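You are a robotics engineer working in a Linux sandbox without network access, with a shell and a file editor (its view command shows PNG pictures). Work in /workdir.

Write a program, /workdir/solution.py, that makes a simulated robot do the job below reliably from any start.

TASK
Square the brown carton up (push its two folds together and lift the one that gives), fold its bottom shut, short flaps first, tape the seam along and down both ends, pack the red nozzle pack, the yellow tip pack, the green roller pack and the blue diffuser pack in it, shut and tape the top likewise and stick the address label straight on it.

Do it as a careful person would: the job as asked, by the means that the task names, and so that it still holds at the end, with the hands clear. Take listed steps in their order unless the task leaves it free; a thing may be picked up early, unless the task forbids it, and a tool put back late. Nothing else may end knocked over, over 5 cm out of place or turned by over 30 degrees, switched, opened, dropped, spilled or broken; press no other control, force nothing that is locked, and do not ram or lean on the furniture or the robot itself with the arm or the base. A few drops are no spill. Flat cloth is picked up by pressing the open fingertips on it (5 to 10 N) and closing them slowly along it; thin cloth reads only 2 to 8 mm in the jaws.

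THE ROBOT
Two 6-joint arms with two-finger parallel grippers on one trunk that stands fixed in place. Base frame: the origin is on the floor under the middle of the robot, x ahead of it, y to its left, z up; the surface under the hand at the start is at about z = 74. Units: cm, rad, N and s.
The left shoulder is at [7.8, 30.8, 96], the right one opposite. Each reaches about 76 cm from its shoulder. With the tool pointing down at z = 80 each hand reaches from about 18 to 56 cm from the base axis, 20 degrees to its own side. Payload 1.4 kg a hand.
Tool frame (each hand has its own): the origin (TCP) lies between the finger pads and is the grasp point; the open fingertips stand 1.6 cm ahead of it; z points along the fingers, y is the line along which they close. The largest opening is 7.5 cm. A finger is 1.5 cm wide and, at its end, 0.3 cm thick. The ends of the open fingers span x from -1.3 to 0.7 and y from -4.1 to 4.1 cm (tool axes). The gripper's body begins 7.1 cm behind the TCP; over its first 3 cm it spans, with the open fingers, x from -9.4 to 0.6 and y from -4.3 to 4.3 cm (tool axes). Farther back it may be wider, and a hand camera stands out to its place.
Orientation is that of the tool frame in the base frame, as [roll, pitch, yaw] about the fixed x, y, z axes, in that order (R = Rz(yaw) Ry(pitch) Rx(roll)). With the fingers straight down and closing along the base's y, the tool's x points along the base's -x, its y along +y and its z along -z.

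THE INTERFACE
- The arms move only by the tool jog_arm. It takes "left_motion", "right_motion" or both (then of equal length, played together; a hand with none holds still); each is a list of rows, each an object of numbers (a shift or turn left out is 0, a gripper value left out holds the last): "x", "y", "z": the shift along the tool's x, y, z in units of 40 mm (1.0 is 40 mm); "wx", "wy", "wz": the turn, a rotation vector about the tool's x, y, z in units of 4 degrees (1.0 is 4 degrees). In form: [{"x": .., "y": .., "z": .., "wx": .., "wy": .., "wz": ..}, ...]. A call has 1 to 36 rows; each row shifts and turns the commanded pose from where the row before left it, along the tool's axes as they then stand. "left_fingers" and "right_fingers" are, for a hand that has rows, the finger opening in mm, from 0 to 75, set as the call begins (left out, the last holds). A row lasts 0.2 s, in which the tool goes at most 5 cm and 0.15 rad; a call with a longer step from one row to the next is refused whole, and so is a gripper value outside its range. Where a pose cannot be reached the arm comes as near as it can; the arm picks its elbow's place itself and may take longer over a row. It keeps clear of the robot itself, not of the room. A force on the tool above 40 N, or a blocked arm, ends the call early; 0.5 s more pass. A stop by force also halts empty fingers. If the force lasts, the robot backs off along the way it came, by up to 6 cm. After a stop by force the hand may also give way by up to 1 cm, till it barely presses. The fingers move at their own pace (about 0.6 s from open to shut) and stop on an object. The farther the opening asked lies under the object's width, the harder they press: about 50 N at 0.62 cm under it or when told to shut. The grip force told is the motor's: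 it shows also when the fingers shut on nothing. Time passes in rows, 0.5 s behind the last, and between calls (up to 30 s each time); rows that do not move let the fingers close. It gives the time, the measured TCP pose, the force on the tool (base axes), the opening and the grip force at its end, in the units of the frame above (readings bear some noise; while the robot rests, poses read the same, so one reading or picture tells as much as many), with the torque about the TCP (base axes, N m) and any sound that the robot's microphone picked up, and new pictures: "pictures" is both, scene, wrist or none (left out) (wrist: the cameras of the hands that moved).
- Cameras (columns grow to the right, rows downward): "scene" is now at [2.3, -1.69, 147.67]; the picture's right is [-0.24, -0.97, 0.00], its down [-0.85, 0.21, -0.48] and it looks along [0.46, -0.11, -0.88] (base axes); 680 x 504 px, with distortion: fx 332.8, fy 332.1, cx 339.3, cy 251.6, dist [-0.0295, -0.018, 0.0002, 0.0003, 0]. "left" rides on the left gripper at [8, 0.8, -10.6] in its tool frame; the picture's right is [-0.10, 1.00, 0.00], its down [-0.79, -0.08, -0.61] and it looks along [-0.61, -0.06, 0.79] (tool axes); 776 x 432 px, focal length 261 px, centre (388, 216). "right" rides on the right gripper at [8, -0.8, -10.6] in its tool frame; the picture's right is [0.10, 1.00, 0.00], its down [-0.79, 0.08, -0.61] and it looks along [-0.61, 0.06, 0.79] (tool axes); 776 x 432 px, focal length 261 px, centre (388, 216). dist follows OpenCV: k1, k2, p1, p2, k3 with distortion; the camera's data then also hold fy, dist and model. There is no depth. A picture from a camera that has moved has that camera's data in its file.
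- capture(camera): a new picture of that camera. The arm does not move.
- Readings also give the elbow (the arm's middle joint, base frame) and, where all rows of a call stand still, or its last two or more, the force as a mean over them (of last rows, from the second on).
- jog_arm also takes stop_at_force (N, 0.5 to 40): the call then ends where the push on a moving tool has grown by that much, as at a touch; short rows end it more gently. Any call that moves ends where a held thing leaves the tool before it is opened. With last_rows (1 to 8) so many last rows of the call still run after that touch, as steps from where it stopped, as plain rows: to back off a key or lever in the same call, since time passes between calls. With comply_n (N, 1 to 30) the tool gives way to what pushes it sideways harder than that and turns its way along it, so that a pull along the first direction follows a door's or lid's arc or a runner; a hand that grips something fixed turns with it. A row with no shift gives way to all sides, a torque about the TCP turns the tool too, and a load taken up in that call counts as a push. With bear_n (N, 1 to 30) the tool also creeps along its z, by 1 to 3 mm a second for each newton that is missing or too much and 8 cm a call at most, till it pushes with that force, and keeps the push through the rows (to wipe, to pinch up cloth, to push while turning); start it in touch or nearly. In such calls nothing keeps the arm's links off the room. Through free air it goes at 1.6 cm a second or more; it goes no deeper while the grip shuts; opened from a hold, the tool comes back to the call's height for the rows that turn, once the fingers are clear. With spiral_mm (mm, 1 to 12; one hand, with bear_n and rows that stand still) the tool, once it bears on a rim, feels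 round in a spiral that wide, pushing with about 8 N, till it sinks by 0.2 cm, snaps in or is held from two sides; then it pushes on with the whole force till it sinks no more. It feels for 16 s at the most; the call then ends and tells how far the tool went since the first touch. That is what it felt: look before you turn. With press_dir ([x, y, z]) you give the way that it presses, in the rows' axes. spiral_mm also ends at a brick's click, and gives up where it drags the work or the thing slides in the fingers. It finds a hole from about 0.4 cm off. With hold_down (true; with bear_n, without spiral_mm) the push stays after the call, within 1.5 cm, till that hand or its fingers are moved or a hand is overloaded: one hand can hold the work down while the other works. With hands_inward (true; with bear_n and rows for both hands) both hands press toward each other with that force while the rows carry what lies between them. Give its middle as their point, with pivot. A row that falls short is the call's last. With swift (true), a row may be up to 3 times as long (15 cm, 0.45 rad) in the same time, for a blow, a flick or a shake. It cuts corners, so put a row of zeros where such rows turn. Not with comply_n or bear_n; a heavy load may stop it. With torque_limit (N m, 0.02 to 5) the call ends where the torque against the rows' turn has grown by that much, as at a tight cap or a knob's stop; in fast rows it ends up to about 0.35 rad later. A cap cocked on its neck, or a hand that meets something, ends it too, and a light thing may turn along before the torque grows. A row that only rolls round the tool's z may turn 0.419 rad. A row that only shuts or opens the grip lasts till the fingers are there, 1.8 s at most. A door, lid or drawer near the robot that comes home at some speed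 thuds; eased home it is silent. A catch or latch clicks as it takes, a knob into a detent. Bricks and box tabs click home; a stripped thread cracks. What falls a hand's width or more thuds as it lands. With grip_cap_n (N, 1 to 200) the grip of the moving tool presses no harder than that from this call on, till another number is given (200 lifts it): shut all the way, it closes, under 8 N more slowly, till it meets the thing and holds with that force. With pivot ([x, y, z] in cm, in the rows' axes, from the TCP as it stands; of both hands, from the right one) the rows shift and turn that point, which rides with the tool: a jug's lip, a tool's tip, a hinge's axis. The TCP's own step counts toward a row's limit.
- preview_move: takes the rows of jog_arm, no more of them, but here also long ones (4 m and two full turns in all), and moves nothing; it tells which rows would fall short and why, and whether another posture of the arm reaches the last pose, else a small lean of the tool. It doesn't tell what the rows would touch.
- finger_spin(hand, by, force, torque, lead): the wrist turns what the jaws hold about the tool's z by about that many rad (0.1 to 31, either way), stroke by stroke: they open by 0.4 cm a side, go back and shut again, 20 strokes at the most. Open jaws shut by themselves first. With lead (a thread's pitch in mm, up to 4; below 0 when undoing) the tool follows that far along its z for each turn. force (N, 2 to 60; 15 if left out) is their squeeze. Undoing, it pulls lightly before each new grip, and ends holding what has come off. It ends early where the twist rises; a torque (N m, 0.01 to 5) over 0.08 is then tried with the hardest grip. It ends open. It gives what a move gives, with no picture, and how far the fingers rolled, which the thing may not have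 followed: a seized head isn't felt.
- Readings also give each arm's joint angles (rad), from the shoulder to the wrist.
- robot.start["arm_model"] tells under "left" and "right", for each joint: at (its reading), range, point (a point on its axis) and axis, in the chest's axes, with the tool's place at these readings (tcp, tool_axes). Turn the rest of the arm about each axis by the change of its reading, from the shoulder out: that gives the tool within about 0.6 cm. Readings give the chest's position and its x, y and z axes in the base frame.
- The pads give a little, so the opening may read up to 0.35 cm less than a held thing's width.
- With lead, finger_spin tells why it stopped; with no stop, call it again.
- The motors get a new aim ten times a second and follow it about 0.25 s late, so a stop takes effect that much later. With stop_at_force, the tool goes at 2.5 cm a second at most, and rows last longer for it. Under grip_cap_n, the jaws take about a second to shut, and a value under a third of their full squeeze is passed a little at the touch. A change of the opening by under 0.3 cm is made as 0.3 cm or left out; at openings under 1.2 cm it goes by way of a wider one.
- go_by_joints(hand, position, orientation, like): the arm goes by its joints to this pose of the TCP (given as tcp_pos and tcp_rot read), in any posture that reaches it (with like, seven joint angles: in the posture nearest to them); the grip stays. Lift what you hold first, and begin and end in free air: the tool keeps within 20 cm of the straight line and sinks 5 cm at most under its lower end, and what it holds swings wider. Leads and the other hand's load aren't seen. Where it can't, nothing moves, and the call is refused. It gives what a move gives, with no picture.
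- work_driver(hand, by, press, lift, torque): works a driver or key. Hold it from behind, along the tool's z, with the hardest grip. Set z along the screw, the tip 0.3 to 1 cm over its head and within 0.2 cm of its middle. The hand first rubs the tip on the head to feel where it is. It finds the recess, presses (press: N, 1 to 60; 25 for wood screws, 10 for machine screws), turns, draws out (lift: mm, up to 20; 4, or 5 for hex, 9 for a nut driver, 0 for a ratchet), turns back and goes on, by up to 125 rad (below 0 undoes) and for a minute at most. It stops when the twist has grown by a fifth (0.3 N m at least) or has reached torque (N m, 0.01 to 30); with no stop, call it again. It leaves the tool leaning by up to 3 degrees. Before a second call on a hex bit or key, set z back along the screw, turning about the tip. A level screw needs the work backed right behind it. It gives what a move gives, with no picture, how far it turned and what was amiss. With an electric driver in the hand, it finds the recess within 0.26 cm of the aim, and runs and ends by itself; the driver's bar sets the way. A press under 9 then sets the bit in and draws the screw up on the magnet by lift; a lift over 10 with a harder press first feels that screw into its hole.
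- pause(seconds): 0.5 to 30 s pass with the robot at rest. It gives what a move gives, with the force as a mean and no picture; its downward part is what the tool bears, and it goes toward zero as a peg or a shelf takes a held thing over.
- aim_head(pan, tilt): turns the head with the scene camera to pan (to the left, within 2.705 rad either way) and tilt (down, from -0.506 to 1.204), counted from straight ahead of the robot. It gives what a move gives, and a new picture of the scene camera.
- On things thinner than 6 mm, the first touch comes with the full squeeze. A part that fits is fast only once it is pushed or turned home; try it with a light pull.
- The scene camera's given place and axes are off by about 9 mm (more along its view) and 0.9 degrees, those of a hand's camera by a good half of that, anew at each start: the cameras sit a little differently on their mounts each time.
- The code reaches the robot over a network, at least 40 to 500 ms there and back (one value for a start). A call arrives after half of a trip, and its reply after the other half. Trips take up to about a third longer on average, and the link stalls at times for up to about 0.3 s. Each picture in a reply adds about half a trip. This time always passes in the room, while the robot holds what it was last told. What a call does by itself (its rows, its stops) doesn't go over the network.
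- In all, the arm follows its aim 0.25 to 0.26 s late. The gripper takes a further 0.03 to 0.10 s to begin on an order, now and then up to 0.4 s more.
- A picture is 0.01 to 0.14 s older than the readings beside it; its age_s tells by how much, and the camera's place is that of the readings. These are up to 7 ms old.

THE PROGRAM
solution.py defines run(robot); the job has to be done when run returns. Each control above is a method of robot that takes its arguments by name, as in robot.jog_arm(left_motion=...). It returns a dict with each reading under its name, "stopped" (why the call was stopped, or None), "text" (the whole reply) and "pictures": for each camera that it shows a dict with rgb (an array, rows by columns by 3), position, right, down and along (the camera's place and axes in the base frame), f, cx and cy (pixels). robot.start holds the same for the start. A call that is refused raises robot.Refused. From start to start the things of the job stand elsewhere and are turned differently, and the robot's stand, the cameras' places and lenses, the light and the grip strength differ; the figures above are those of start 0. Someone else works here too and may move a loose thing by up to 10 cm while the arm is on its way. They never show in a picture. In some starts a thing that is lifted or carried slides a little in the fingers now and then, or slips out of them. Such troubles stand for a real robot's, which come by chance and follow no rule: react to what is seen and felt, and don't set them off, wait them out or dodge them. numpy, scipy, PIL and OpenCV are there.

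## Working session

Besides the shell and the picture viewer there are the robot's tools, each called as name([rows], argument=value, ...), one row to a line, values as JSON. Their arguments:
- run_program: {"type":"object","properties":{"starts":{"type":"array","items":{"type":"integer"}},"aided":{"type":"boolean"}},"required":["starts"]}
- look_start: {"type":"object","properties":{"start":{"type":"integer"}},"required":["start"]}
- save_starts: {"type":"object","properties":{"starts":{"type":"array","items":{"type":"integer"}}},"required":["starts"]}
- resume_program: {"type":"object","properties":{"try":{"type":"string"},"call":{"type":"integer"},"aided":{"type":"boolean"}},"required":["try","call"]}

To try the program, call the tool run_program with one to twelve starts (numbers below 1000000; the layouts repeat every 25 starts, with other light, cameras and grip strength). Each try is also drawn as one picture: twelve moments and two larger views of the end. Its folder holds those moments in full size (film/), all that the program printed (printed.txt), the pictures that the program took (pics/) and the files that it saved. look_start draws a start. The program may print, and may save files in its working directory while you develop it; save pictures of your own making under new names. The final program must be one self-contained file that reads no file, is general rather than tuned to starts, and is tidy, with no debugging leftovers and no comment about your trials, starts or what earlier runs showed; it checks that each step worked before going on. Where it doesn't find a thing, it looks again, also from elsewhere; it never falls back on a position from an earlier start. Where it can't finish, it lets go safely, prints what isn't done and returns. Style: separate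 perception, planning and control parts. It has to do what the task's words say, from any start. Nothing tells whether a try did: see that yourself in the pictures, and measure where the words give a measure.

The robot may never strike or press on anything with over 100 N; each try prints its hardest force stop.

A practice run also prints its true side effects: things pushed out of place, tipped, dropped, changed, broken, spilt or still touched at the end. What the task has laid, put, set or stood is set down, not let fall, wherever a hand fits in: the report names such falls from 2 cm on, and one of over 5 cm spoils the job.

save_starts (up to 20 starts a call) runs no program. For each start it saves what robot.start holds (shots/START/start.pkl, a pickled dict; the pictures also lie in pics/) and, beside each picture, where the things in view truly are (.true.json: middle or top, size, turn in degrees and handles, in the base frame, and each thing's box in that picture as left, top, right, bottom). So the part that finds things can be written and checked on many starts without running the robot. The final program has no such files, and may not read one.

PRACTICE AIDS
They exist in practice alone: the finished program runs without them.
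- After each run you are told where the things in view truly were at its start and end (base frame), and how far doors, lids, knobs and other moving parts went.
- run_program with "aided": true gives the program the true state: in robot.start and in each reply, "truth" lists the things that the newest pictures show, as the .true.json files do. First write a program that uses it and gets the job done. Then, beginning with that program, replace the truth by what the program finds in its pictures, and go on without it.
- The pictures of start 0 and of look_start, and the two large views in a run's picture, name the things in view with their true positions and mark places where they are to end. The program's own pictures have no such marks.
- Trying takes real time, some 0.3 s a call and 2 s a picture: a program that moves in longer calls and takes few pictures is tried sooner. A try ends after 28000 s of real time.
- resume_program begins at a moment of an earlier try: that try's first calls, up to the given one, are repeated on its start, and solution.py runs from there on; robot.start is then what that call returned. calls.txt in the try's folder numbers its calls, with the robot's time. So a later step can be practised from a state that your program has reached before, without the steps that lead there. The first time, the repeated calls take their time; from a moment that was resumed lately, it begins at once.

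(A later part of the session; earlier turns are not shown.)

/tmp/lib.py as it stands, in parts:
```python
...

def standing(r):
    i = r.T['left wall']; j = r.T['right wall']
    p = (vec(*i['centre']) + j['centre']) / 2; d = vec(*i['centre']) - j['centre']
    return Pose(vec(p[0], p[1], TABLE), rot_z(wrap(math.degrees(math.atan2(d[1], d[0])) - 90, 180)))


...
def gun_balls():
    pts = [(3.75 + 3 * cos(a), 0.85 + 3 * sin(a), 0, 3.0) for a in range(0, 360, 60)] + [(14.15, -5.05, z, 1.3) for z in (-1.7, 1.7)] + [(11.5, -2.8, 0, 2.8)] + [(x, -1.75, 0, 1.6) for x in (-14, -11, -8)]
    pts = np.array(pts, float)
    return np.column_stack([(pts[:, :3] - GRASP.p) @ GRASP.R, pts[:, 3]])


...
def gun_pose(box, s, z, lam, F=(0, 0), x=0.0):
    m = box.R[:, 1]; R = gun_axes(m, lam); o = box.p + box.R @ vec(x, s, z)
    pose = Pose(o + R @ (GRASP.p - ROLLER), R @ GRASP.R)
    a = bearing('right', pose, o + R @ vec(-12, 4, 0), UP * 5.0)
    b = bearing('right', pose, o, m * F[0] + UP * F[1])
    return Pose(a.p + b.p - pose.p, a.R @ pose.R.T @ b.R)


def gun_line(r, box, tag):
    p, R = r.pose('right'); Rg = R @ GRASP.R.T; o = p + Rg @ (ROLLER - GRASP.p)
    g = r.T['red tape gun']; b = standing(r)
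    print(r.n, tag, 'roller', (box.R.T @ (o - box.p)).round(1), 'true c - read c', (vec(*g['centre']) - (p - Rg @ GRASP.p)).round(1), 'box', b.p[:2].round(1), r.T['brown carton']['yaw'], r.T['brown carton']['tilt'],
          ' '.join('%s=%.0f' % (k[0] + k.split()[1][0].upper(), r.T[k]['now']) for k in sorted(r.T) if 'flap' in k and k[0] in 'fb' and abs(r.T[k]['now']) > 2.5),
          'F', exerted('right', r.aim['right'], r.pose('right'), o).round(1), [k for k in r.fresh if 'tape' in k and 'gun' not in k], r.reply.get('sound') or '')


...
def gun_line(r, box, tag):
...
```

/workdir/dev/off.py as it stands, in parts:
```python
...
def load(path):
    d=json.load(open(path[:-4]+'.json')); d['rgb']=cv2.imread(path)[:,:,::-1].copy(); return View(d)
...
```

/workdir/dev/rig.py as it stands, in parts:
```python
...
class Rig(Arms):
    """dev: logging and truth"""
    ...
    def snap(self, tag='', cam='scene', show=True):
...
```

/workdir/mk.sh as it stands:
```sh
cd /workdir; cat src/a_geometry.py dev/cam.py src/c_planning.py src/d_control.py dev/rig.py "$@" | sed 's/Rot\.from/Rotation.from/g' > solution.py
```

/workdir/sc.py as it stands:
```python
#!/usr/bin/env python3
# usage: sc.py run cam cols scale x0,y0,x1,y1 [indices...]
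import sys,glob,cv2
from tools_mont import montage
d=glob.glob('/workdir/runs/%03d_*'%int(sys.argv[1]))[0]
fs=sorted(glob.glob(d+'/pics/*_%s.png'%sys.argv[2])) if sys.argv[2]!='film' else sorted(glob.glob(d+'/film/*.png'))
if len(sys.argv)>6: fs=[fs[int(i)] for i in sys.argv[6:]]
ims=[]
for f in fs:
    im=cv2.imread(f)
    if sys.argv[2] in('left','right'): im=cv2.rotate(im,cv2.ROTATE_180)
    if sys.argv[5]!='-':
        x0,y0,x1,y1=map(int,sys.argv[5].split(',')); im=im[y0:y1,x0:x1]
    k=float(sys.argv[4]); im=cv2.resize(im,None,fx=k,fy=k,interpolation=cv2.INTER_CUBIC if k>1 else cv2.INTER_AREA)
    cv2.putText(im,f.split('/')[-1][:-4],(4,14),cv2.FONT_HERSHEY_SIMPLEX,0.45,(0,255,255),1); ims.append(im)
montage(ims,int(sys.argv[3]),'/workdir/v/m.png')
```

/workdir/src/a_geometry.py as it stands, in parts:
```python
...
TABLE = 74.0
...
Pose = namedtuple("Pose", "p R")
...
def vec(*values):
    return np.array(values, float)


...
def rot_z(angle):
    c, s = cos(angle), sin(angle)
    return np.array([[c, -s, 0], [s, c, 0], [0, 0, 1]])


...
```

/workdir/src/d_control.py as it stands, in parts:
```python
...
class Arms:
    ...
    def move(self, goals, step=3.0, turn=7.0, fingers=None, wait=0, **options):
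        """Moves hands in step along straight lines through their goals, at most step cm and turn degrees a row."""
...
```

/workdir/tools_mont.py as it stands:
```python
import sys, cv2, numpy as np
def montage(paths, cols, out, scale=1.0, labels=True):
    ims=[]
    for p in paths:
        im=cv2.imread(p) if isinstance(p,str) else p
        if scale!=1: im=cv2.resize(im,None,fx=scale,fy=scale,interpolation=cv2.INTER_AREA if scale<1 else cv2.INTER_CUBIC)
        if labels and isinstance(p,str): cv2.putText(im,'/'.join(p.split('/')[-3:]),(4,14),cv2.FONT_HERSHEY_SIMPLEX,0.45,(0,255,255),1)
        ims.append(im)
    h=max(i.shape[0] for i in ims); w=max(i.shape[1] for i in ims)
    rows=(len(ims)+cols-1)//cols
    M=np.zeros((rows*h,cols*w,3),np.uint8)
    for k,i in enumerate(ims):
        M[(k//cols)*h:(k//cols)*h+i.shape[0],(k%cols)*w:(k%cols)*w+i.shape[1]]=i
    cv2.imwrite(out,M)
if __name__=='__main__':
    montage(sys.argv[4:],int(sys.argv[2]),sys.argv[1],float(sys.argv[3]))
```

resume_program(try="054_start5", call=214, aided=true)

```text
start 5: the program crashed; ended at 399 s after 3 calls; force stops 0; side effects: pk gun is still touched; picture: runs/055_start5/film.png
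truly, at the start (base frame, cm): brown carton middle [43.0, -13.4, 74.2], turned -96.0 degrees; red nozzle pack middle [39.0, 21.1, 75.5], turned -96.0 degrees; brown carton inside top [38.5, -13.0, 81.8], turned -96.0 degrees; yellow tip pack middle [34.0, 10.4, 75.4], turned -117.0 degrees; green roller pack middle [51.1, 8.7, 75.6], turned 92.0 degrees; blue diffuser pack middle [47.7, 25.8, 75.5], turned -115.0 degrees; address label middle [67.2, 13.6, 81.5], turned -99.0 degrees; brown carton left bottom flap middle [34.9, -9.1, 74.8], turned to 0.0 degrees (shut 90.0, open 0.0); brown carton front bottom flap middle [34.1, -12.5, 74.2], turned to 0.0 degrees (shut 90.0, open 0.0); brown carton left wall middle [43.3, -9.9, 74.8], turned to 2.0 degrees (shut 90.0, open 0.0); brown carton back bottom flap middle [32.7, -27.5, 75.1], turned to 0.0 degrees (shut 90.0, open 0.0); brown carton back wall middle [41.5, -28.3, 75.1], turned to 178.0 degrees (shut 90.0, open 0.0); brown carton left top flap middle [51.8, -10.7, 74.8], turned to 0.0 degrees (shut 90.0, open 0.0); brown carton front top flap middle [51.8, -14.3, 74.2], turned to 0.0 degrees (shut 90.0, open 0.0); brown carton back top flap middle [50.4, -29.2, 75.1], turned to 0.0 degrees (shut 90.0, open 0.0); red tape gun middle [56.8, -42.5, 76.9], turned 15.0 degrees
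truly, at the end (base frame, cm): brown carton middle [40.0, -14.2, 86.6], turned -65.0 degrees; red nozzle pack middle [46.7, 44.9, 75.5], turned 2.0 degrees; brown carton inside top [46.9, -11.0, 91.1], turned -65.0 degrees; yellow tip pack middle [56.4, 34.1, 75.4], turned -1.0 degrees; green roller pack middle [36.5, 44.6, 75.6], turned -177.0 degrees; blue diffuser pack middle [55.5, 44.7, 75.5], turned -175.0 degrees; address label middle [67.2, 13.6, 81.5], turned -99.0 degrees; red tape gun middle [38.5, 6.8, 104.2], turned -63.0 degrees; brown carton left bottom flap middle [43.8, -4.6, 91.3], turned to 90.0 degrees (shut 90.0, open 0.0); brown carton left wall middle [42.4, -1.1, 86.6], turned to 87.4 degrees (shut 90.0, open 0.0); brown carton front bottom flap middle [43.4, -12.6, 91.7], turned to 90.3 degrees (shut 90.0, open 0.0); brown carton back bottom flap middle [50.7, -9.9, 91.7], turned to 90.3 degrees (shut 90.0, open 0.0); brown carton left top flap middle [42.4, -1.1, 78.2], turned to -0.0 degrees (shut 90.0, open 0.0); brown carton back wall middle [54.2, -8.3, 86.6], turned to 92.6 degrees (shut 90.0, open 0.0); brown carton right bottom flap middle [50.3, -17.9, 91.3], turned to 90.1 degrees (shut 90.0, open 0.0); brown carton front top flap middle [40.0, -14.2, 77.8], turned to 0.7 degrees (shut 90.0, open 0.0)
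truly, parts that move: brown carton left bottom flap turns from 90 (shut) to 0 (open) degrees: 0 at the start, 0 to 90.1 on the way, 90 at the end; brown carton front bottom flap turns from 90 (shut) to 0 (open) degrees: 0 at the start, 0 to 90.3 on the way, 90.3 at the end; brown carton left wall turns from 90 (shut) to 0 (open) degrees: 2 at the start, 2 to 87.9 on the way, 87.4 at the end; brown carton back bottom flap turns from 90 (shut) to 0 (open) degrees: 0 at the start, 0 to 90.3 on the way, 90.3 at the end; brown carton back wall turns from 90 (shut) to 0 (open) degrees: 178 at the start, 92.1 to 178 on the way, 92.6 at the end; brown carton left top flap turns from 90 (shut) to 0 (open) degrees: 0 at the start, 0 to 0 on the way, -0 at the end; brown carton front top flap turns from 90 (shut) to 0 (open) degrees: 0 at the start, -1.5 to 1.4 on the way, 0.7 at the end; brown carton back top flap turns from 90 (shut) to 0 (open) degrees: 0 at the start, -0.1 to 2.8 on the way, 0.5 at the end
  #1  ([40.0, -14.2, 86.6], -65.0, 90) bB=90 fB=90 lB=90 th=87 rB=90
Traceback (most recent call last):
  File "solution.py", line 684, in run
    go(9.5, top + 1.2, 58, (0, -4), True)
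    ~~^^^^^^^^^^^^^^^^^^^^^^^^^^^^^^^^^^^
  File "solution.py", line 681, in go
    r.move({'right': gun_pose(box, s + fix[1], z + fix[2], lam, F, fix[0])}, step=step, turn=3); r.snap(show=False); gun_line(r, box, '%.1f %.1f %s' % (s, z, F))
                                                                                                                     ~~~~~~~~^^^^^^^^^^^^^^^^^^^^^^^^^^^^^^^^^^^^
  File "solution.py", line 618, in gun_line
    o = read_roller(r); b = standing(r); g = true_gun(r); x = box.R.T @ g.R[:, 0]; z = box.R.T @ g.R[:, 2]
                            ~~~~~~~~^^^
  File "solution.py", line 487, in standing
    i = r.T['left wall']; j = r.T['right wall']
                              ~~~^^^^^^^^^^^^^^
KeyError: 'right wall'
```

```bash
cd /workdir; python3 - <<'E'
s=open('dev/s_fold.py').read()
s=s.replace("""def standing(r):
    i = r.T['left wall']""","""def standing(r):
    if 'right wall' not in r.T or 'left wall' not in r.T or ('right wall' not in r.fresh and 'dry' not in r.reply):
        c = r.T['brown carton']; R = rot_z(c['yaw'] + 90)
        return Pose(vec(*c['centre'][:2], TABLE) + R @ vec(7.67, 0.3, 0), R)
    i = r.T['left wall']""")
open('dev/s_fold.py','w').write(s)
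E
cat dev/s_fold.py dev/s_clamp.py > /tmp/lib.py; ./mk.sh /tmp/lib.py dev/e20.py; ./dry.py 5 54 58 2>&1 | grep -E '!!|rror|Trouble'
```

```text
(no output)
```

resume_program(try="054_start5", call=214, aided=true)

```text
start 5: the program ran to its end; ended at 422 s after 38 calls; force stops 0; side effects: pk gun is still touched; picture: runs/056_start5/film.png
truly, at the start (base frame, cm): brown carton middle [43.0, -13.4, 74.2], turned -96.0 degrees; red nozzle pack middle [39.0, 21.1, 75.5], turned -96.0 degrees; brown carton inside top [38.5, -13.0, 81.8], turned -96.0 degrees; yellow tip pack middle [34.0, 10.4, 75.4], turned -117.0 degrees; green roller pack middle [51.1, 8.7, 75.6], turned 92.0 degrees; blue diffuser pack middle [47.7, 25.8, 75.5], turned -115.0 degrees; address label middle [67.2, 13.6, 81.5], turned -99.0 degrees; brown carton left bottom flap middle [34.9, -9.1, 74.8], turned to 0.0 degrees (shut 90.0, open 0.0); brown carton front bottom flap middle [34.1, -12.5, 74.2], turned to 0.0 degrees (shut 90.0, open 0.0); brown carton left wall middle [43.3, -9.9, 74.8], turned to 2.0 degrees (shut 90.0, open 0.0); brown carton back bottom flap middle [32.7, -27.5, 75.1], turned to 0.0 degrees (shut 90.0, open 0.0); brown carton back wall middle [41.5, -28.3, 75.1], turned to 178.0 degrees (shut 90.0, open 0.0); brown carton left top flap middle [51.8, -10.7, 74.8], turned to 0.0 degrees (shut 90.0, open 0.0); brown carton front top flap middle [51.8, -14.3, 74.2], turned to 0.0 degrees (shut 90.0, open 0.0); brown carton back top flap middle [50.4, -29.2, 75.1], turned to 0.0 degrees (shut 90.0, open 0.0); red tape gun middle [56.8, -42.5, 76.9], turned 15.0 degrees
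truly, at the end (base frame, cm): brown carton middle [40.4, -15.2, 86.6], turned -64.0 degrees; red nozzle pack middle [46.7, 44.9, 75.5], turned 2.0 degrees; brown carton inside top [47.3, -11.9, 91.1], turned -64.0 degrees; yellow tip pack middle [56.4, 34.1, 75.4], turned -1.0 degrees; green roller pack middle [36.5, 44.6, 75.6], turned -177.0 degrees; blue diffuser pack middle [55.5, 44.7, 75.5], turned -175.0 degrees; address label middle [67.2, 13.6, 81.5], turned -99.0 degrees; red tape gun middle [37.6, 9.0, 106.6], turned -60.0 degrees; brown carton left bottom flap middle [44.1, -5.6, 91.3], turned to 90.0 degrees (shut 90.0, open 0.0); brown carton left wall middle [42.6, -2.1, 86.6], turned to 87.4 degrees (shut 90.0, open 0.0); brown carton front bottom flap middle [43.8, -13.5, 91.7], turned to 90.3 degrees (shut 90.0, open 0.0); brown carton back bottom flap middle [51.1, -10.8, 91.7], turned to 90.2 degrees (shut 90.0, open 0.0); brown carton left top flap middle [42.6, -2.1, 78.2], turned to -0.0 degrees (shut 90.0, open 0.0); brown carton back wall middle [54.5, -9.1, 86.6], turned to 92.6 degrees (shut 90.0, open 0.0); brown carton right bottom flap middle [50.8, -18.7, 91.3], turned to 90.0 degrees (shut 90.0, open 0.0); brown carton back top flap middle [54.5, -9.1, 77.8], turned to 0.5 degrees (shut 90.0, open 0.0)
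truly, parts that move: brown carton left bottom flap turns from 90 (shut) to 0 (open) degrees: 0 at the start, 0 to 90 on the way, 90 at the end; brown carton front bottom flap turns from 90 (shut) to 0 (open) degrees: 0 at the start, 0 to 90.3 on the way, 90.3 at the end; brown carton left wall turns from 90 (shut) to 0 (open) degrees: 2 at the start, 2 to 87.4 on the way, 87.4 at the end; brown carton back bottom flap turns from 90 (shut) to 0 (open) degrees: 0 at the start, 0 to 90.3 on the way, 90.2 at the end; brown carton back wall turns from 90 (shut) to 0 (open) degrees: 178 at the start, 92.6 to 178 on the way, 92.6 at the end; brown carton left top flap turns from 90 (shut) to 0 (open) degrees: 0 at the start, 0 to 0 on the way, -0 at the end; brown carton front top flap turns from 90 (shut) to 0 (open) degrees: 0 at the start, 0 to 0.7 on the way, 0.7 at the end; brown carton back top flap turns from 90 (shut) to 0 (open) degrees: 0 at the start, 0 to 0.5 on the way, 0.5 at the end
  #1  ([40.0, -14.2, 86.6], -65.0, 90) bB=90 fB=90 lB=90 th=87 rB=90
3 9.5 19.1 (0, -4) true [ 0.3 10.1 18.9] off [ 0.3 -1.1  1.1] lam 61 roll -1 yaw 2 box [ 46.8 -10.7] -65.0 90 bB=90 fB=90 F [-0.8  0.4 -2.2]  
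6 10.7 19.1 (0, -3) true [ 0.2 11.2 19. ] off [ 0.4 -1.1  1.1] lam 64 roll -0 yaw 1 box [ 46.8 -10.7] -65.0 90 bB=90 fB=90 F [-0.2  0.5 -0.9]  
8 11.3 19.0 (0, -3) true [ 0.2 12.4 18. ] off [ 0.4 -1.1  1. ] lam 62 roll -0 yaw 2 box [ 46.8 -10.7] -65.0 90 bB=90 fB=90 F [ 0.3 -0.1 -0.1]  
10 12.0 18.8 (-1, -2) true [-0.2 12.  18.5] off [ 0.3 -1.   1. ] lam 64 roll -0 yaw 1 box [ 46.8 -10.7] -65.0 90 bB=90 fB=90 F [0.2 0.  0.4]  
13 12.4 18.2 (-1, -1) true [-0.2 12.1 18.7] off [ 0.4 -1.1  1.2] lam 65 roll -0 yaw 1 box [ 46.8 -10.7] -65.0 90 bB=90 fB=90 F [0.3 0.3 0.8]  
15 12.5 17.4 (-1, 0) true [-0.1 11.9 18.6] off [ 0.3 -1.1  1. ] lam 66 roll -0 yaw 0 box [ 46.8 -10.7] -65.0 90 bB=90 fB=90 F [-0.2  0.2  0.1]  
18 12.5 15.4 (-1, 0) true [ 0.2 12.  16.9] off [ 0.4 -0.9  1.2] lam 66 roll -1 yaw 1 box [ 47.  -11.4] -65.0 90 bB=90 fB=90 F [-0.6  0.2 -0.1]  
20 12.5 12.9 (-1, 0) true [-0.1 11.9 14.2] off [ 0.2 -1.1  1.2] lam 66 roll -1 yaw 0 box [ 47.1 -11.3] -64.0 90 bB=90 fB=90 F [-0.4 -0.1 -0.3]  
23 12.5 11.9 (-1, 0) true [-0.1 12.  12.7] off [ 0.2 -1.   0.9] lam 61 roll -1 yaw 1 box [ 47.1 -11.3] -64.0 90 bB=90 fB=90 F [-0.5 -0.  -0.4]  
25 12.5 11.9 (-1, 0) true [ 0.  11.7 12.4] off [ 0.3 -1.2  0.8] lam 51 roll -1 yaw 0 box [ 47.1 -11.5] -64.0 90 bB=90 fB=90 F [-0.3 -0.2 -0.3]  
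28 13.0 11.9 (-1, 0) true [ 0.1 11.9 12.3] off [ 0.2 -1.4  0.5] lam 42 roll -1 yaw 0 box [ 47.1 -11.5] -64.0 90 bB=90 fB=90 F [-0.7  0.  -0.2]  
31 13.5 11.9 (-1, 0) true [ 0.4 12.5 11.9] off [ 0.1 -1.4  0.1] lam 31 roll -2 yaw -0 box [ 47.2 -11.6] -64.0 90 bB=90 fB=90 F [-1.5  0.3  0.3]  
34 17.0 11.9 (0, 0) true [ 0.6 16.8 12. ] off [ 0.3 -1.6  0. ] lam 29 roll -2 yaw 1 box [ 47.2 -11.6] -64.0 90 bB=90 fB=90 F [ 0.2 -0.4 -0.7]  
37 20.0 17.9 (0, 0) true [ 0.7 19.8 17.8] off [ 0.3 -1.6 -0. ] lam 30 roll -3 yaw 1 box [ 47.2 -11.6] -64.0 90 bB=90 fB=90 F [-1.4  0.2 -0.3]
```

```bash
cd /workdir; ./sc.py 56 left 3 1.7 330,60,570,260
```

```text
(no output)
```

View /workdir/v/m.png

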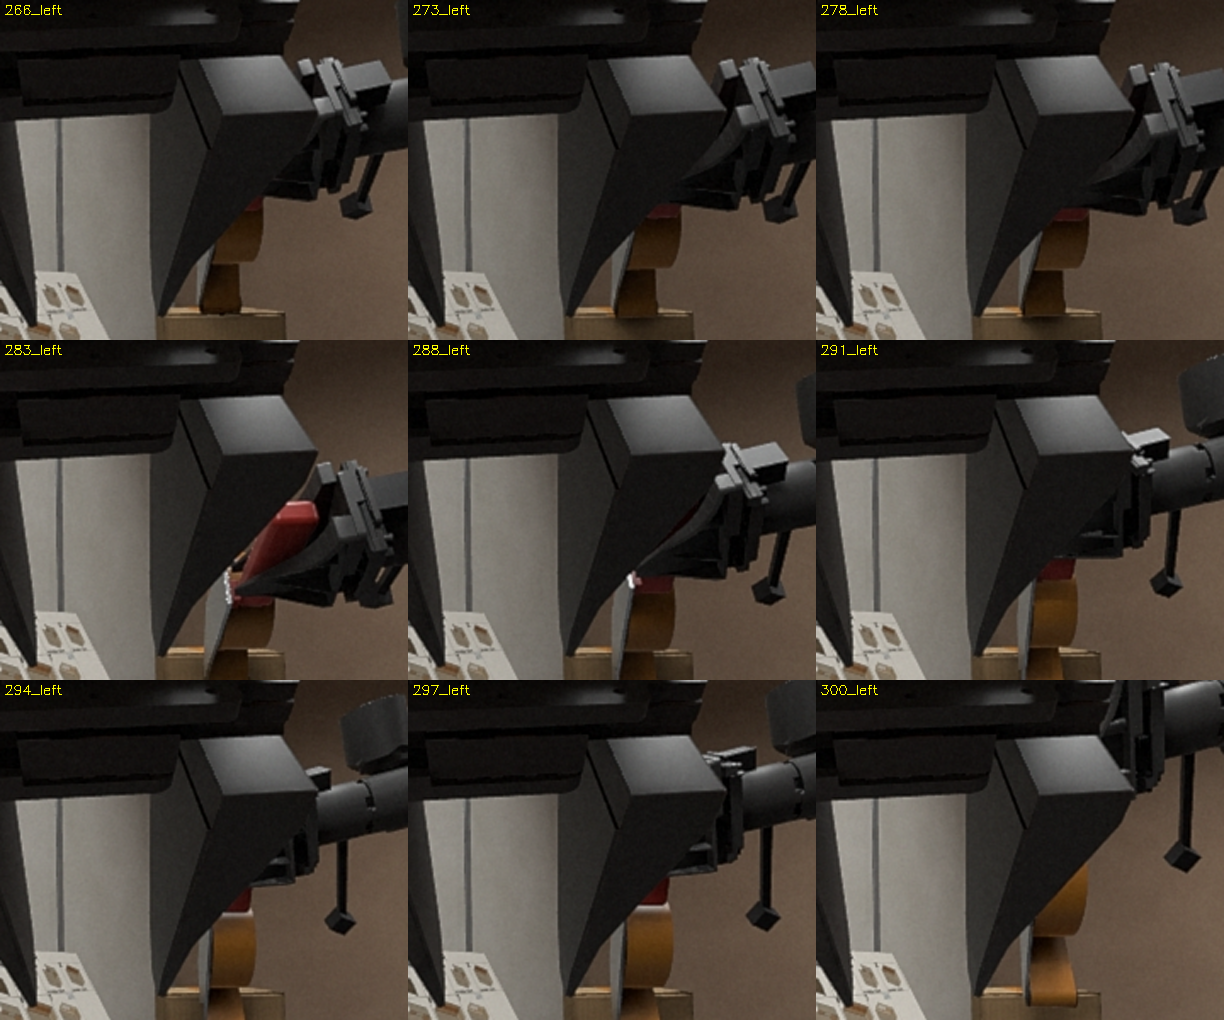

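```bash
cd /workdir; ./sc.py 56 left 3 3.0 400,210,530,320 3 4 5 6 7 8; cp v/m.png v/a.png; ./sc.py 56 scene 3 2.6 310,150,460,290 -1 -2 -3; python3 -c "
import cv2,numpy as np
a=cv2.imread('v/a.png');b=cv2.imread('v/m.png');cv2.imwrite('v/m.png',np.vstack([a[:,:1170],b[:,:1170]]))"
```

```text
(no output)
```

View /workdir/v/m.png

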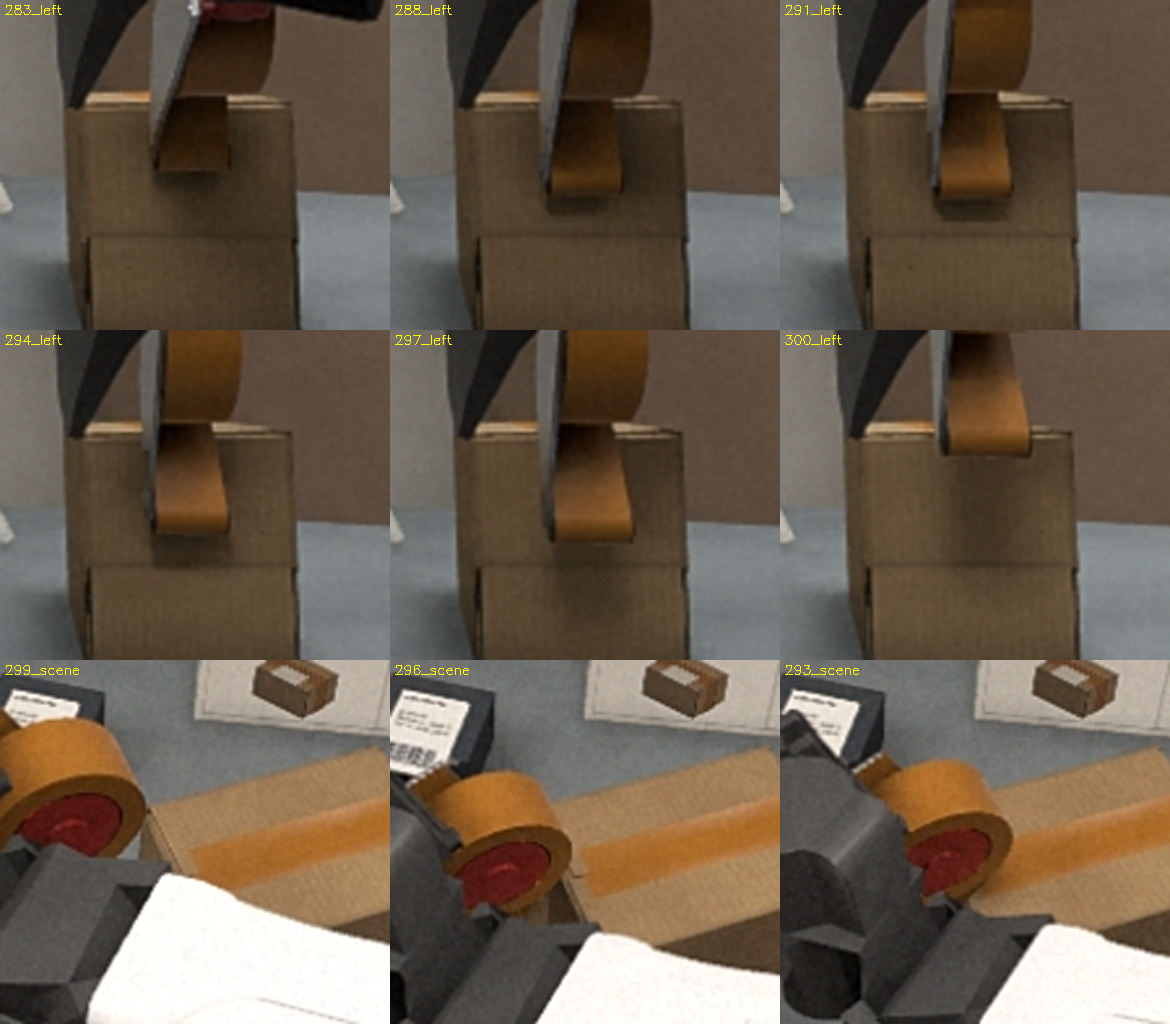

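```bash
cd /workdir; ./sc.py 56 scene 4 3.6 345,195,430,275 0 1 2 3 4 5 6 7 8 9 10 11
```

```text
(no output)
```

View /workdir/v/m.png

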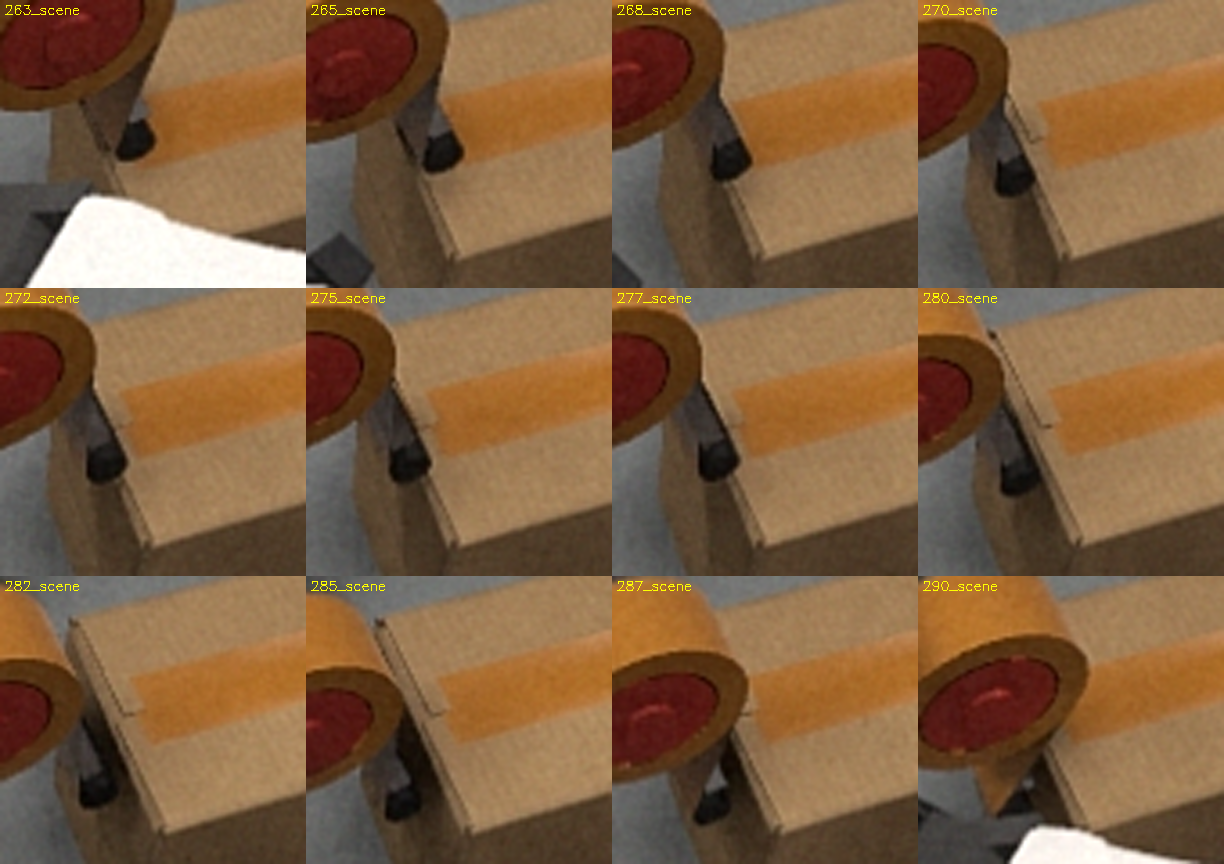

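```bash
cd /workdir; for n in 051 052 053; do echo $n; grep -E "true|roller" runs/${n}_start5/printed.txt | cut -c1-170 | tail -14; ls runs/${n}_start5/pics/*scene.png | wc -l; done; ./sc.py 53 scene 4 2.2 380,200,520,330 -8 -6 -5 -4 -3 -2 -1
```

```text
051
4 -13.5 12.350000000000001 (0, 0) roller [  0.8 -13.2  13.4] true c - read c [ 0.1 -0.5  0. ] box [42.6 -2.4] -88.0 90 bB=90 fB=84 F [-0.4 -1.4  4.8] [] 
7 -12.5 12.350000000000001 (2, 0) roller [  0.8 -11.1  13.5] true c - read c [ 0.1 -0.6 -0.1] box [42.6 -2.4] -88.0 90 bB=90 fB=84 F [-1.4 -1.   5.6] [] 
9 -12.5 12.350000000000001 (4, 0) roller [  0.8 -10.9  13.6] true c - read c [ 0.1 -0.8 -0.1] box [42.6 -2.4] -88.0 90 bB=90 fB=85 F [-1.4  0.8  5.8] [] 
11 -12.5 14.850000000000001 (4, 0) roller [  0.5 -10.9  15.5] true c - read c [ 0.1 -0.7 -0. ] box [42.6 -2.4] -88.0 90 bB=90 fB=85 F [-2.2  0.3  7. ] [] 
13 -12.5 17.55 (4, 0) roller [  0.9 -10.3  19. ] true c - read c [ 0.2 -0.7 -0.1] box [42.6 -2.4] -88.0 90 bB=90 fB=85 F [-1.8  0.1  5.8] [] 
16 -12.1 18.75 (3, -3) roller [ -0.4 -10.   19.3] true c - read c [ 0.2 -0.5  0.1] box [42.6 -2.4] -88.0 90 bB=90 fB=85 F [ 0.1 -0.2  2.4] [] 
18 -11 19.05 (1, -6) roller [ -4.  -12.   15.5] true c - read c [ 0.2 -0.4  0.1] box [42.6 -2.4] -88.0 90 bB=90 fB=85 F [ 0.3 -1.   4.5] [] 
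21 -8 19.05 (1, -8) roller [ -5.3 -10.9  13.9] true c - read c [ 0.2 -0.4  0.2] box [42.6 -2.4] -88.0 90 bB=90 fB=85 F [-0.5 -0.6  5.6] [] 
24 -4 19.05 (1, -8) roller [ -5.5 -10.5  13.5] true c - read c [ 0.2 -0.7  0.2] box [42.8 -2.4] -88.0 90 bB=90 fB=85 fT=-3 F [-0.4  2.1  5.6] [] 
10
052
4 -15.0 12.4 (0, 0) true [  1.2 -16.3  12.9] off [ 0.3 -1.4 -0.5] lam -7 roll -2 yaw -0 box [42.6 -2.4] -88.0 90 bB=90 fB=84 F [ 0.6 -0.4 -1.4]  
6 -13.5 12.4 (0, 0) true [ -0.  -13.4  12.1] off [ 0.4 -1.3 -0.6] lam -7 roll -2 yaw -0 box [42.6 -2.4] -88.0 90 bB=90 fB=84 F [-0.  -0.4 -0.5]  
8 -12.6 12.4 (3, 0) true [ -0.3 -12.6  12.2] off [ 0.3 -1.8 -0.6] lam -8 roll -2 yaw -0 box [42.6 -2.4] -88.0 90 bB=90 fB=85 F [ 1.   2.3 -1.3]  
10 -12.6 12.4 (6, 0) true [ -0.2 -12.6  12.2] off [ 0.2 -2.1 -0.7] lam -7 roll -2 yaw -0 box [42.6 -2.4] -88.0 90 bB=90 fB=85 F [ 0.7  5.2 -0.9]  
12 -12.6 14.9 (5, 0) true [ -0.2 -12.5  14.2] off [ 0.4 -1.9 -0.7] lam -7 roll -2 yaw 0 box [42.6 -2.4] -88.0 90 bB=90 fB=85 F [-0.8  3.5  0.9]  
14 -12.6 17.6 (5, 0) true [ -0.4 -12.5  16.8] off [ 0.2 -1.9 -0.7] lam -7 roll -1 yaw 0 box [42.6 -2.4] -88.0 90 bB=90 fB=85 F [-0.9  3.4  0.8]  
17 -12.1 19.2 (1, 1) true [  0.7 -10.6  20.6] off [ 0.3 -1.4 -0.6] lam -9 roll -4 yaw 1 box [42.7 -2.4] -88.0 90 bB=90 fB=85 F [ 0.3 -0.4 -0.9]  
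19 -9.5 19.7 (1, 0) true [ 0.1 -8.  20. ] off [ 0.4 -1.5 -0.5] lam -4 roll -3 yaw 1 box [42.7 -2.4] -88.0 90 bB=90 fB=85 F [-1.  -1.2  0.4]  
22 -9.0 19.1 (1, -5) true [-0.8 -8.3 19.1] off [ 0.5 -1.5 -0.2] lam 2 roll -2 yaw 1 box [43.2 -2.4] -88.0 90 bB=90 fB=89 fT=-5 F [-0.1 -0.5 -4.5]  
25 -6.5 19.1 (2, -7) true [-1.2 -5.4 19. ] off [ 0.4 -1.5 -0.2] lam 2 roll -1 yaw 2 box [43.2 -2.4] -88.0 90 bB=90 fB=90 fT=-6 F [ 0.7  0.6 -6.7]  
27 -4.0 19.1 (2, -7) true [-0.9 -3.2 19. ] off [ 0.6 -1.7 -0.3] lam 2 roll -2 yaw 2 box [43.2 -2.4] -88.0 90 bB=90 fB=90 fT=-6 F [ 0.7  0.7 -6.8]  
30 -4.0 21.9 (0, 0) true [-0.3 -3.7 21.9] off [ 0.3 -1.3 -0.3] lam 3 roll -2 yaw -0 box [43.3 -2.4] -88.0 90 bB=90 fB=90 fT=-6 F [-0.3 -0.6 -0.3]  
13
053
6 -14.0 12.4 (0, 0) true [ -0.  -14.   12.3] off [ 0.2 -1.5 -0.5] lam -7 roll -2 yaw -0 box [42.2 -2.5] -88.0 90 bB=90 fB=90 F [-0.4 -0.7 -0.2]  
8 -12.6 12.4 (5, 0) true [  0.1 -12.6  12.2] off [ 0.2 -2.  -0.7] lam -8 roll -2 yaw -0 box [42.2 -2.5] -88.0 90 bB=90 fB=90 F [ 0.4  3.8 -0.7]  
10 -12.6 17.4 (4, 0) true [  0.  -12.6  16.7] off [ 0.3 -1.9 -0.7] lam -7 roll -2 yaw 0 box [42.2 -2.5] -88.0 90 bB=90 fB=90 F [-1.4  2.2  1.2]  
12 -12.6 17.9 (3.5, 0) true [  0.  -12.6  17.4] off [ 0.3 -1.9 -0.7] lam -7 roll -2 yaw 0 box [42.2 -2.5] -88.0 90 bB=90 fB=90 F [-0.8  2.   0.6]  
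14 -12.6 18.2 (3.5, 0) true [  0.5 -10.7  19. ] off [ 0.3 -1.1 -0.6] lam -10 roll -3 yaw 1 box [42.2 -2.5] -88.0 90 bB=90 fB=90 F [-0.6  1.3 -0.3]  
16 -10.0 19.1 (1, -5) true [-0.9 -9.2 19.1] off [ 0.6 -1.3 -0.4] lam -8 roll -2 yaw 1 box [42.2 -2.5] -88.0 90 bB=90 fB=90 F [ 0.2 -0.4 -4.8]  
19 -7.0 19.1 (1, -6) true [ 0.1 -7.2 19. ] off [ 0.6 -1.6 -0.3] lam -2 roll -2 yaw 1 box [42.2 -2.5] -88.0 90 bB=90 fB=90 F [-0.5 -0.1 -5.5]  
21 -4.0 19.1 (1, -6) true [-0.1 -4.1 19. ] off [ 0.4 -1.6 -0.2] lam 3 roll -1 yaw 1 box [42.2 -2.5] -88.0 90 bB=90 fB=90 F [ 0.2  0.1 -5.8]  
24 -4.0 21.9 (0, 0) true [ 0.5 -3.7 22.1] off [ 0.4 -1.4 -0.4] lam 3 roll -2 yaw 0 box [42.2 -2.5] -88.0 90 bB=90 fB=90 F [ 0.8 -0.7 -0.9]  
11
```

View /workdir/v/m.png

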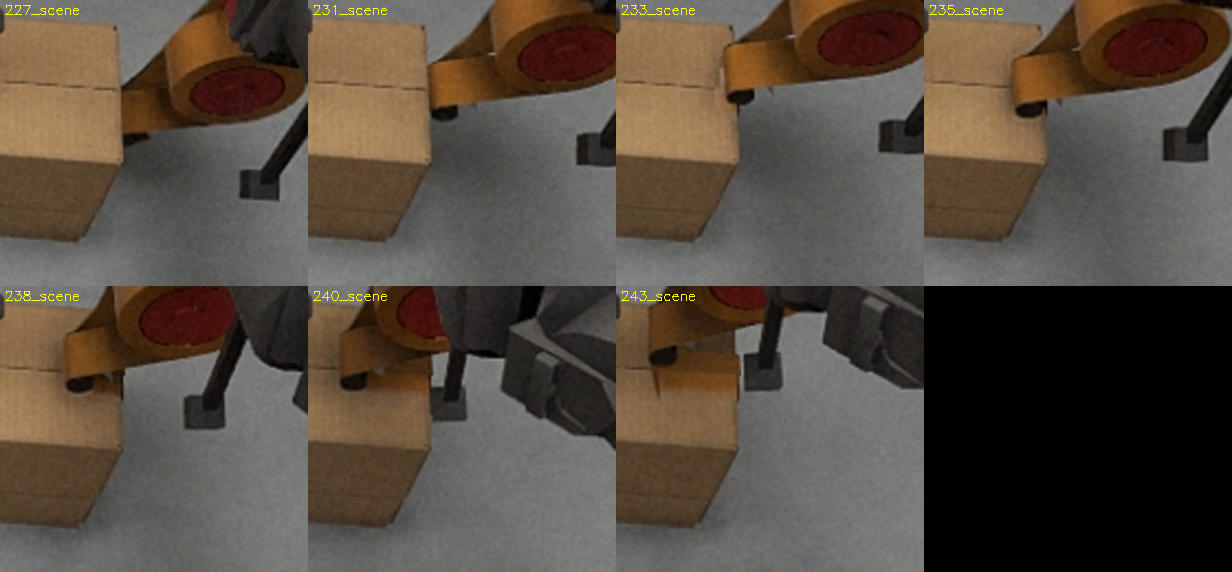

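```bash
cd /workdir; cat > aims.py <<'E'
#!/usr/bin/env python3
# usage: aims.py run local -> code that restores the aims
import sys,glob,pickle,numpy as np
log=pickle.load(open(glob.glob('/workdir/runs/%03d_*'%int(sys.argv[1]))[0]+'/log.pkl','rb'))
n,a,_=[e for e in log if e[0]<=int(sys.argv[2])][-1]
print('AIMS = {'+', '.join("'%s': Pose(np.array(%s), np.array(%s))"%(s,np.round(v[0],4).tolist(),np.round(v[1],7).tolist()) for s,v in a.items())+'}  # %d'%n)
E
chmod +x aims.py; ./aims.py 54 54 > /tmp/aims.py; cat /tmp/aims.py | tail -c 20; cat > dev/e21.py <<'E'
def run(robot):
    r = Rig(robot)
    r.load['right'] = gun_balls(); r.aim.update(AIMS)
    box = Pose(vec(47.05, -11.25, 74), rot_z(25)); top = 17.85
    r.snap()
    fix = vec(0, 1.5, 0)
    def go(s, z, lam, F=(0, 0), pic=False, step=0.8, learn=(0, 0, 0)):
        r.move({'right': gun_pose(box, s + fix[1], z + fix[2], lam, F, fix[0])}, step=step, turn=4); r.snap(show=False); gun_line(r, box, '%.1f %.1f %s' % (s, z, F))
        if pic: r.snap(cam='left', show=False)
    go(1.5, top + 3.5, 15)
    go(3, top + 3.5, 30)
    go(3, top + 3.5, 45)
    go(3, top + 3.5, 55)
    go(3, top + 3.5, 65)
    go(5, top + 3.5, 65)
    go(6, top + 1.2, 30, (0, -6))
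    go(8, top + 1.2, 30, (0, -6))
    go(10, top + 4, 30)
    go(10, top + 3, 0)
    go(10, top + 3, -20)
E
cat dev/s_fold.py dev/s_clamp.py /tmp/aims.py > /tmp/lib.py; ./mk.sh /tmp/lib.py dev/e21.py; ./dry.py 5 54 54 2>&1 | grep -E '!!|rror|Trouble'; sed -n 208,212p runs/054_start5/calls.txt
```

```text
.2285197]]))}  # 54
208 379.9 s capture
209 384.2 s jog_arm
210 388.0 s jog_arm
211 388.1 s capture
212 391.9 s jog_arm
```

resume_program(try="054_start5", call=210, aided=true)

```text
start 5: the program ran to its end; ended at 413 s after 23 calls; force stops 0; side effects: pk gun is still touched; picture: runs/057_start5/film.png
truly, at the start (base frame, cm): brown carton middle [43.0, -13.4, 74.2], turned -96.0 degrees; red nozzle pack middle [39.0, 21.1, 75.5], turned -96.0 degrees; brown carton inside top [38.5, -13.0, 81.8], turned -96.0 degrees; yellow tip pack middle [34.0, 10.4, 75.4], turned -117.0 degrees; green roller pack middle [51.1, 8.7, 75.6], turned 92.0 degrees; blue diffuser pack middle [47.7, 25.8, 75.5], turned -115.0 degrees; address label middle [67.2, 13.6, 81.5], turned -99.0 degrees; brown carton left bottom flap middle [34.9, -9.1, 74.8], turned to 0.0 degrees (shut 90.0, open 0.0); brown carton front bottom flap middle [34.1, -12.5, 74.2], turned to 0.0 degrees (shut 90.0, open 0.0); brown carton left wall middle [43.3, -9.9, 74.8], turned to 2.0 degrees (shut 90.0, open 0.0); brown carton back bottom flap middle [32.7, -27.5, 75.1], turned to 0.0 degrees (shut 90.0, open 0.0); brown carton back wall middle [41.5, -28.3, 75.1], turned to 178.0 degrees (shut 90.0, open 0.0); brown carton left top flap middle [51.8, -10.7, 74.8], turned to 0.0 degrees (shut 90.0, open 0.0); brown carton front top flap middle [51.8, -14.3, 74.2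], turned to 0.0 degrees (shut 90.0, open 0.0); brown carton back top flap middle [50.4, -29.2, 75.1], turned to 0.0 degrees (shut 90.0, open 0.0); red tape gun middle [56.8, -42.5, 76.9], turned 15.0 degrees
truly, at the end (base frame, cm): brown carton middle [40.0, -14.2, 86.6], turned -65.0 degrees; red nozzle pack middle [46.7, 44.9, 75.5], turned 2.0 degrees; brown carton inside top [46.9, -11.0, 91.1], turned -65.0 degrees; yellow tip pack middle [56.4, 34.1, 75.4], turned -1.0 degrees; green roller pack middle [36.5, 44.6, 75.6], turned -177.0 degrees; blue diffuser pack middle [55.5, 44.7, 75.5], turned -175.0 degrees; address label middle [67.2, 13.6, 81.5], turned -99.0 degrees; red tape gun middle [46.5, -9.8, 106.9], turned 109.0 degrees; brown carton back bottom flap middle [50.7, -9.9, 91.7], turned to 90.3 degrees (shut 90.0, open 0.0); brown carton front bottom flap middle [43.4, -12.6, 91.7], turned to 90.3 degrees (shut 90.0, open 0.0); brown carton left bottom flap middle [43.8, -4.6, 91.3], turned to 90.0 degrees (shut 90.0, open 0.0); brown carton back wall middle [54.2, -8.3, 86.6], turned to 92.6 degrees (shut 90.0, open 0.0); brown carton left wall middle [42.4, -1.1, 86.6], turned to 87.4 degrees (shut 90.0, open 0.0); brown carton left top flap middle [42.4, -1.1, 78.2], turned to -0.0 degrees (shut 90.0, open 0.0); brown carton front top flap middle [40.0, -14.2, 77.8], turned to 0.7 degrees (shut 90.0, open 0.0)
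truly, parts that move: brown carton left bottom flap turns from 90 (shut) to 0 (open) degrees: 0 at the start, 0 to 90.1 on the way, 90 at the end; brown carton front bottom flap turns from 90 (shut) to 0 (open) degrees: 0 at the start, 0 to 90.3 on the way, 90.3 at the end; brown carton left wall turns from 90 (shut) to 0 (open) degrees: 2 at the start, 2 to 87.9 on the way, 87.4 at the end; brown carton back bottom flap turns from 90 (shut) to 0 (open) degrees: 0 at the start, 0 to 90.3 on the way, 90.3 at the end; brown carton back wall turns from 90 (shut) to 0 (open) degrees: 178 at the start, 92.1 to 178 on the way, 92.6 at the end; brown carton left top flap turns from 90 (shut) to 0 (open) degrees: 0 at the start, 0 to 0 on the way, -0 at the end; brown carton front top flap turns from 90 (shut) to 0 (open) degrees: 0 at the start, -1.5 to 1.4 on the way, 0.7 at the end; brown carton back top flap turns from 90 (shut) to 0 (open) degrees: 0 at the start, -0.1 to 2.8 on the way, 0.5 at the end
  #1  ([40.0, -14.2, 86.6], -65.0, 90) bB=90 fB=90 lB=90 th=87 rB=90
3 1.5 21.4 (0, 0) true [ 0.9  1.6 22. ] off [ 0.1 -1.3 -0.1] lam 18 roll -3 yaw 0 box [ 46.8 -10.7] -65.0 90 bB=90 fB=90 F [-0.2 -0.4 -0.3]  
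5 3.0 21.4 (0, 0) true [ 0.7  3.3 22.6] off [ 0.2 -1.3  0.3] lam 33 roll -2 yaw 1 box [ 46.8 -10.7] -65.0 90 bB=90 fB=90 F [ 1.5 -1.1 -1.2]  
7 3.0 21.4 (0, 0) true [ 0.7  3.3 23.1] off [ 0.3 -1.2  0.8] lam 49 roll -2 yaw 1 box [ 46.8 -10.7] -65.0 90 bB=90 fB=90 F [ 0.8 -0.7 -0.2]  
9 3.0 21.4 (0, 0) true [ 0.8  3.5 23.3] off [ 0.4 -1.   1.2] lam 59 roll -2 yaw 2 box [ 46.8 -10.7] -65.0 90 bB=90 fB=90 F [-0.  -0.1  0.3]  
11 3.0 21.4 (0, 0) true [ 0.6  3.6 23.4] off [ 0.3 -0.9  1.4] lam 69 roll -1 yaw 1 box [ 46.8 -10.7] -65.0 90 bB=90 fB=90 F [ 0.  -0.1  0.3]  
13 5.0 21.4 (0, 0) true [ 0.4  5.4 23.6] off [ 0.3 -1.   1.5] lam 70 roll -1 yaw 1 box [ 46.8 -10.7] -65.0 90 bB=90 fB=90 F [-0.1  0.2  0.2]  
15 6.0 19.1 (0, -6) true [-0.7  5.4 19. ] off [ 0.1 -1.6  0.5] lam 35 roll 1 yaw 1 box [ 46.8 -10.7] -65.0 90 bB=90 fB=90 F [-0.   0.1 -4.6]  
17 8.0 19.1 (0, -6) true [-0.6  7.  19. ] off [ 0.2 -1.6  0.5] lam 35 roll 1 yaw 1 box [ 46.8 -10.7] -65.0 90 bB=90 fB=90 F [-0.1  0.2 -4.1]  
19 10.0 21.9 (0, 0) true [ 0.9 10.1 23. ] off [ 0.3 -1.5  0.3] lam 34 roll -2 yaw 1 box [ 46.8 -10.7] -65.0 90 bB=90 fB=90 F [ 0.2 -0.5 -0.5]  
21 10.0 20.9 (0, 0) true [ 0.8 10.4 21.1] off [-0.1 -1.3 -0.7] lam 4 roll -2 yaw 0 box [ 46.8 -10.7] -65.0 90 bB=90 fB=90 F [ 0.2 -0.4 -0.5]  
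23 10.0 20.9 (0, 0) true [ 0.5 10.3 20.7] off [-0.1 -1.2 -1.2] lam -16 roll -2 yaw -0 box [ 46.8 -10.7] -65.0 90 bB=90 fB=90 F [ 1.1  0.3 -1.2]
```

```bash
cd /workdir; ./sc.py 57 scene 4 2.5 360,170,480,270
```

```text
(no output)
```

View /workdir/v/m.png

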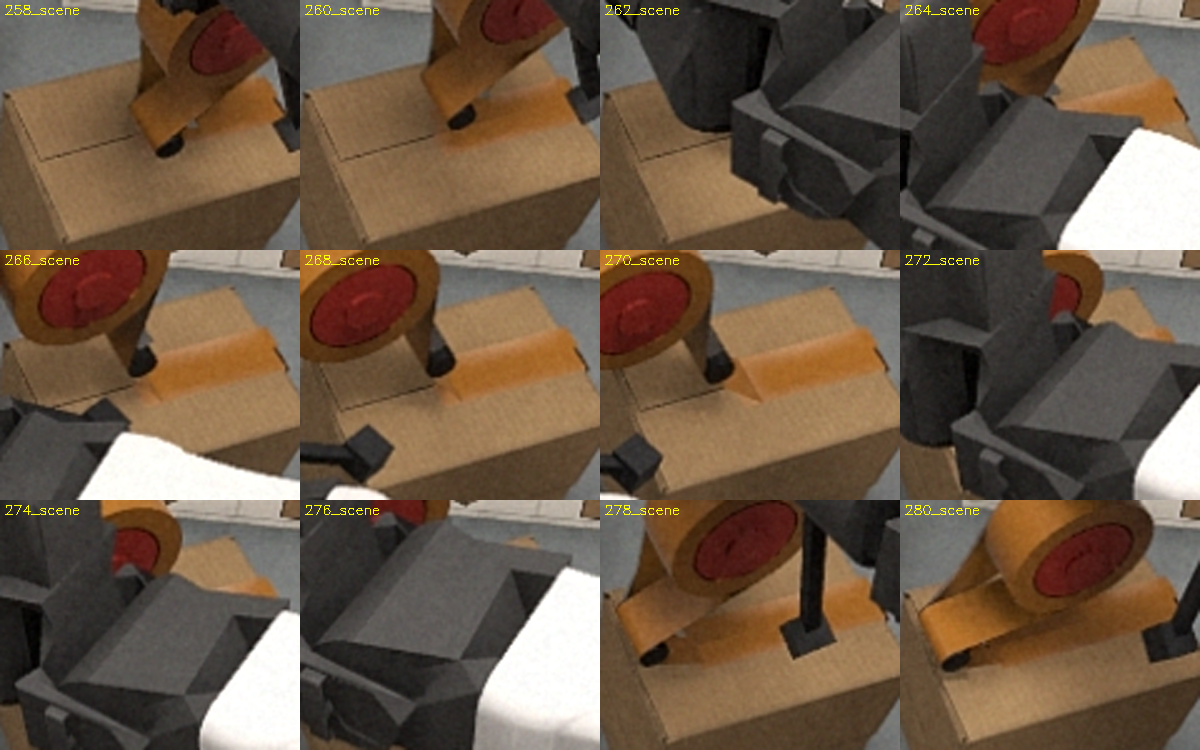

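```bash
cd /workdir; ./sc.py 56 scene 3 4 320,190,420,290 -1 -2 -3;  cp v/m.png v/a.png; ./sc.py 52 scene 3 4 400,210,500,310 -1 -3 -5; python3 -c "
import cv2,numpy as np
a=cv2.imread('v/a.png');b=cv2.imread('v/m.png');cv2.imwrite('v/m.png',np.vstack([a,b]))"; ls runs/052_start5/pics | tail -32 | grep png | tr '\n' ' '
```

```text
225_scene.png 227_scene.png 229_scene.png 231_scene.png 233_scene.png 234_left.png 236_scene.png 238_scene.png 239_left.png 241_scene.png 242_left.png 244_scene.png 246_scene.png 247_left.png 249_scene.png 250_left.png 
```

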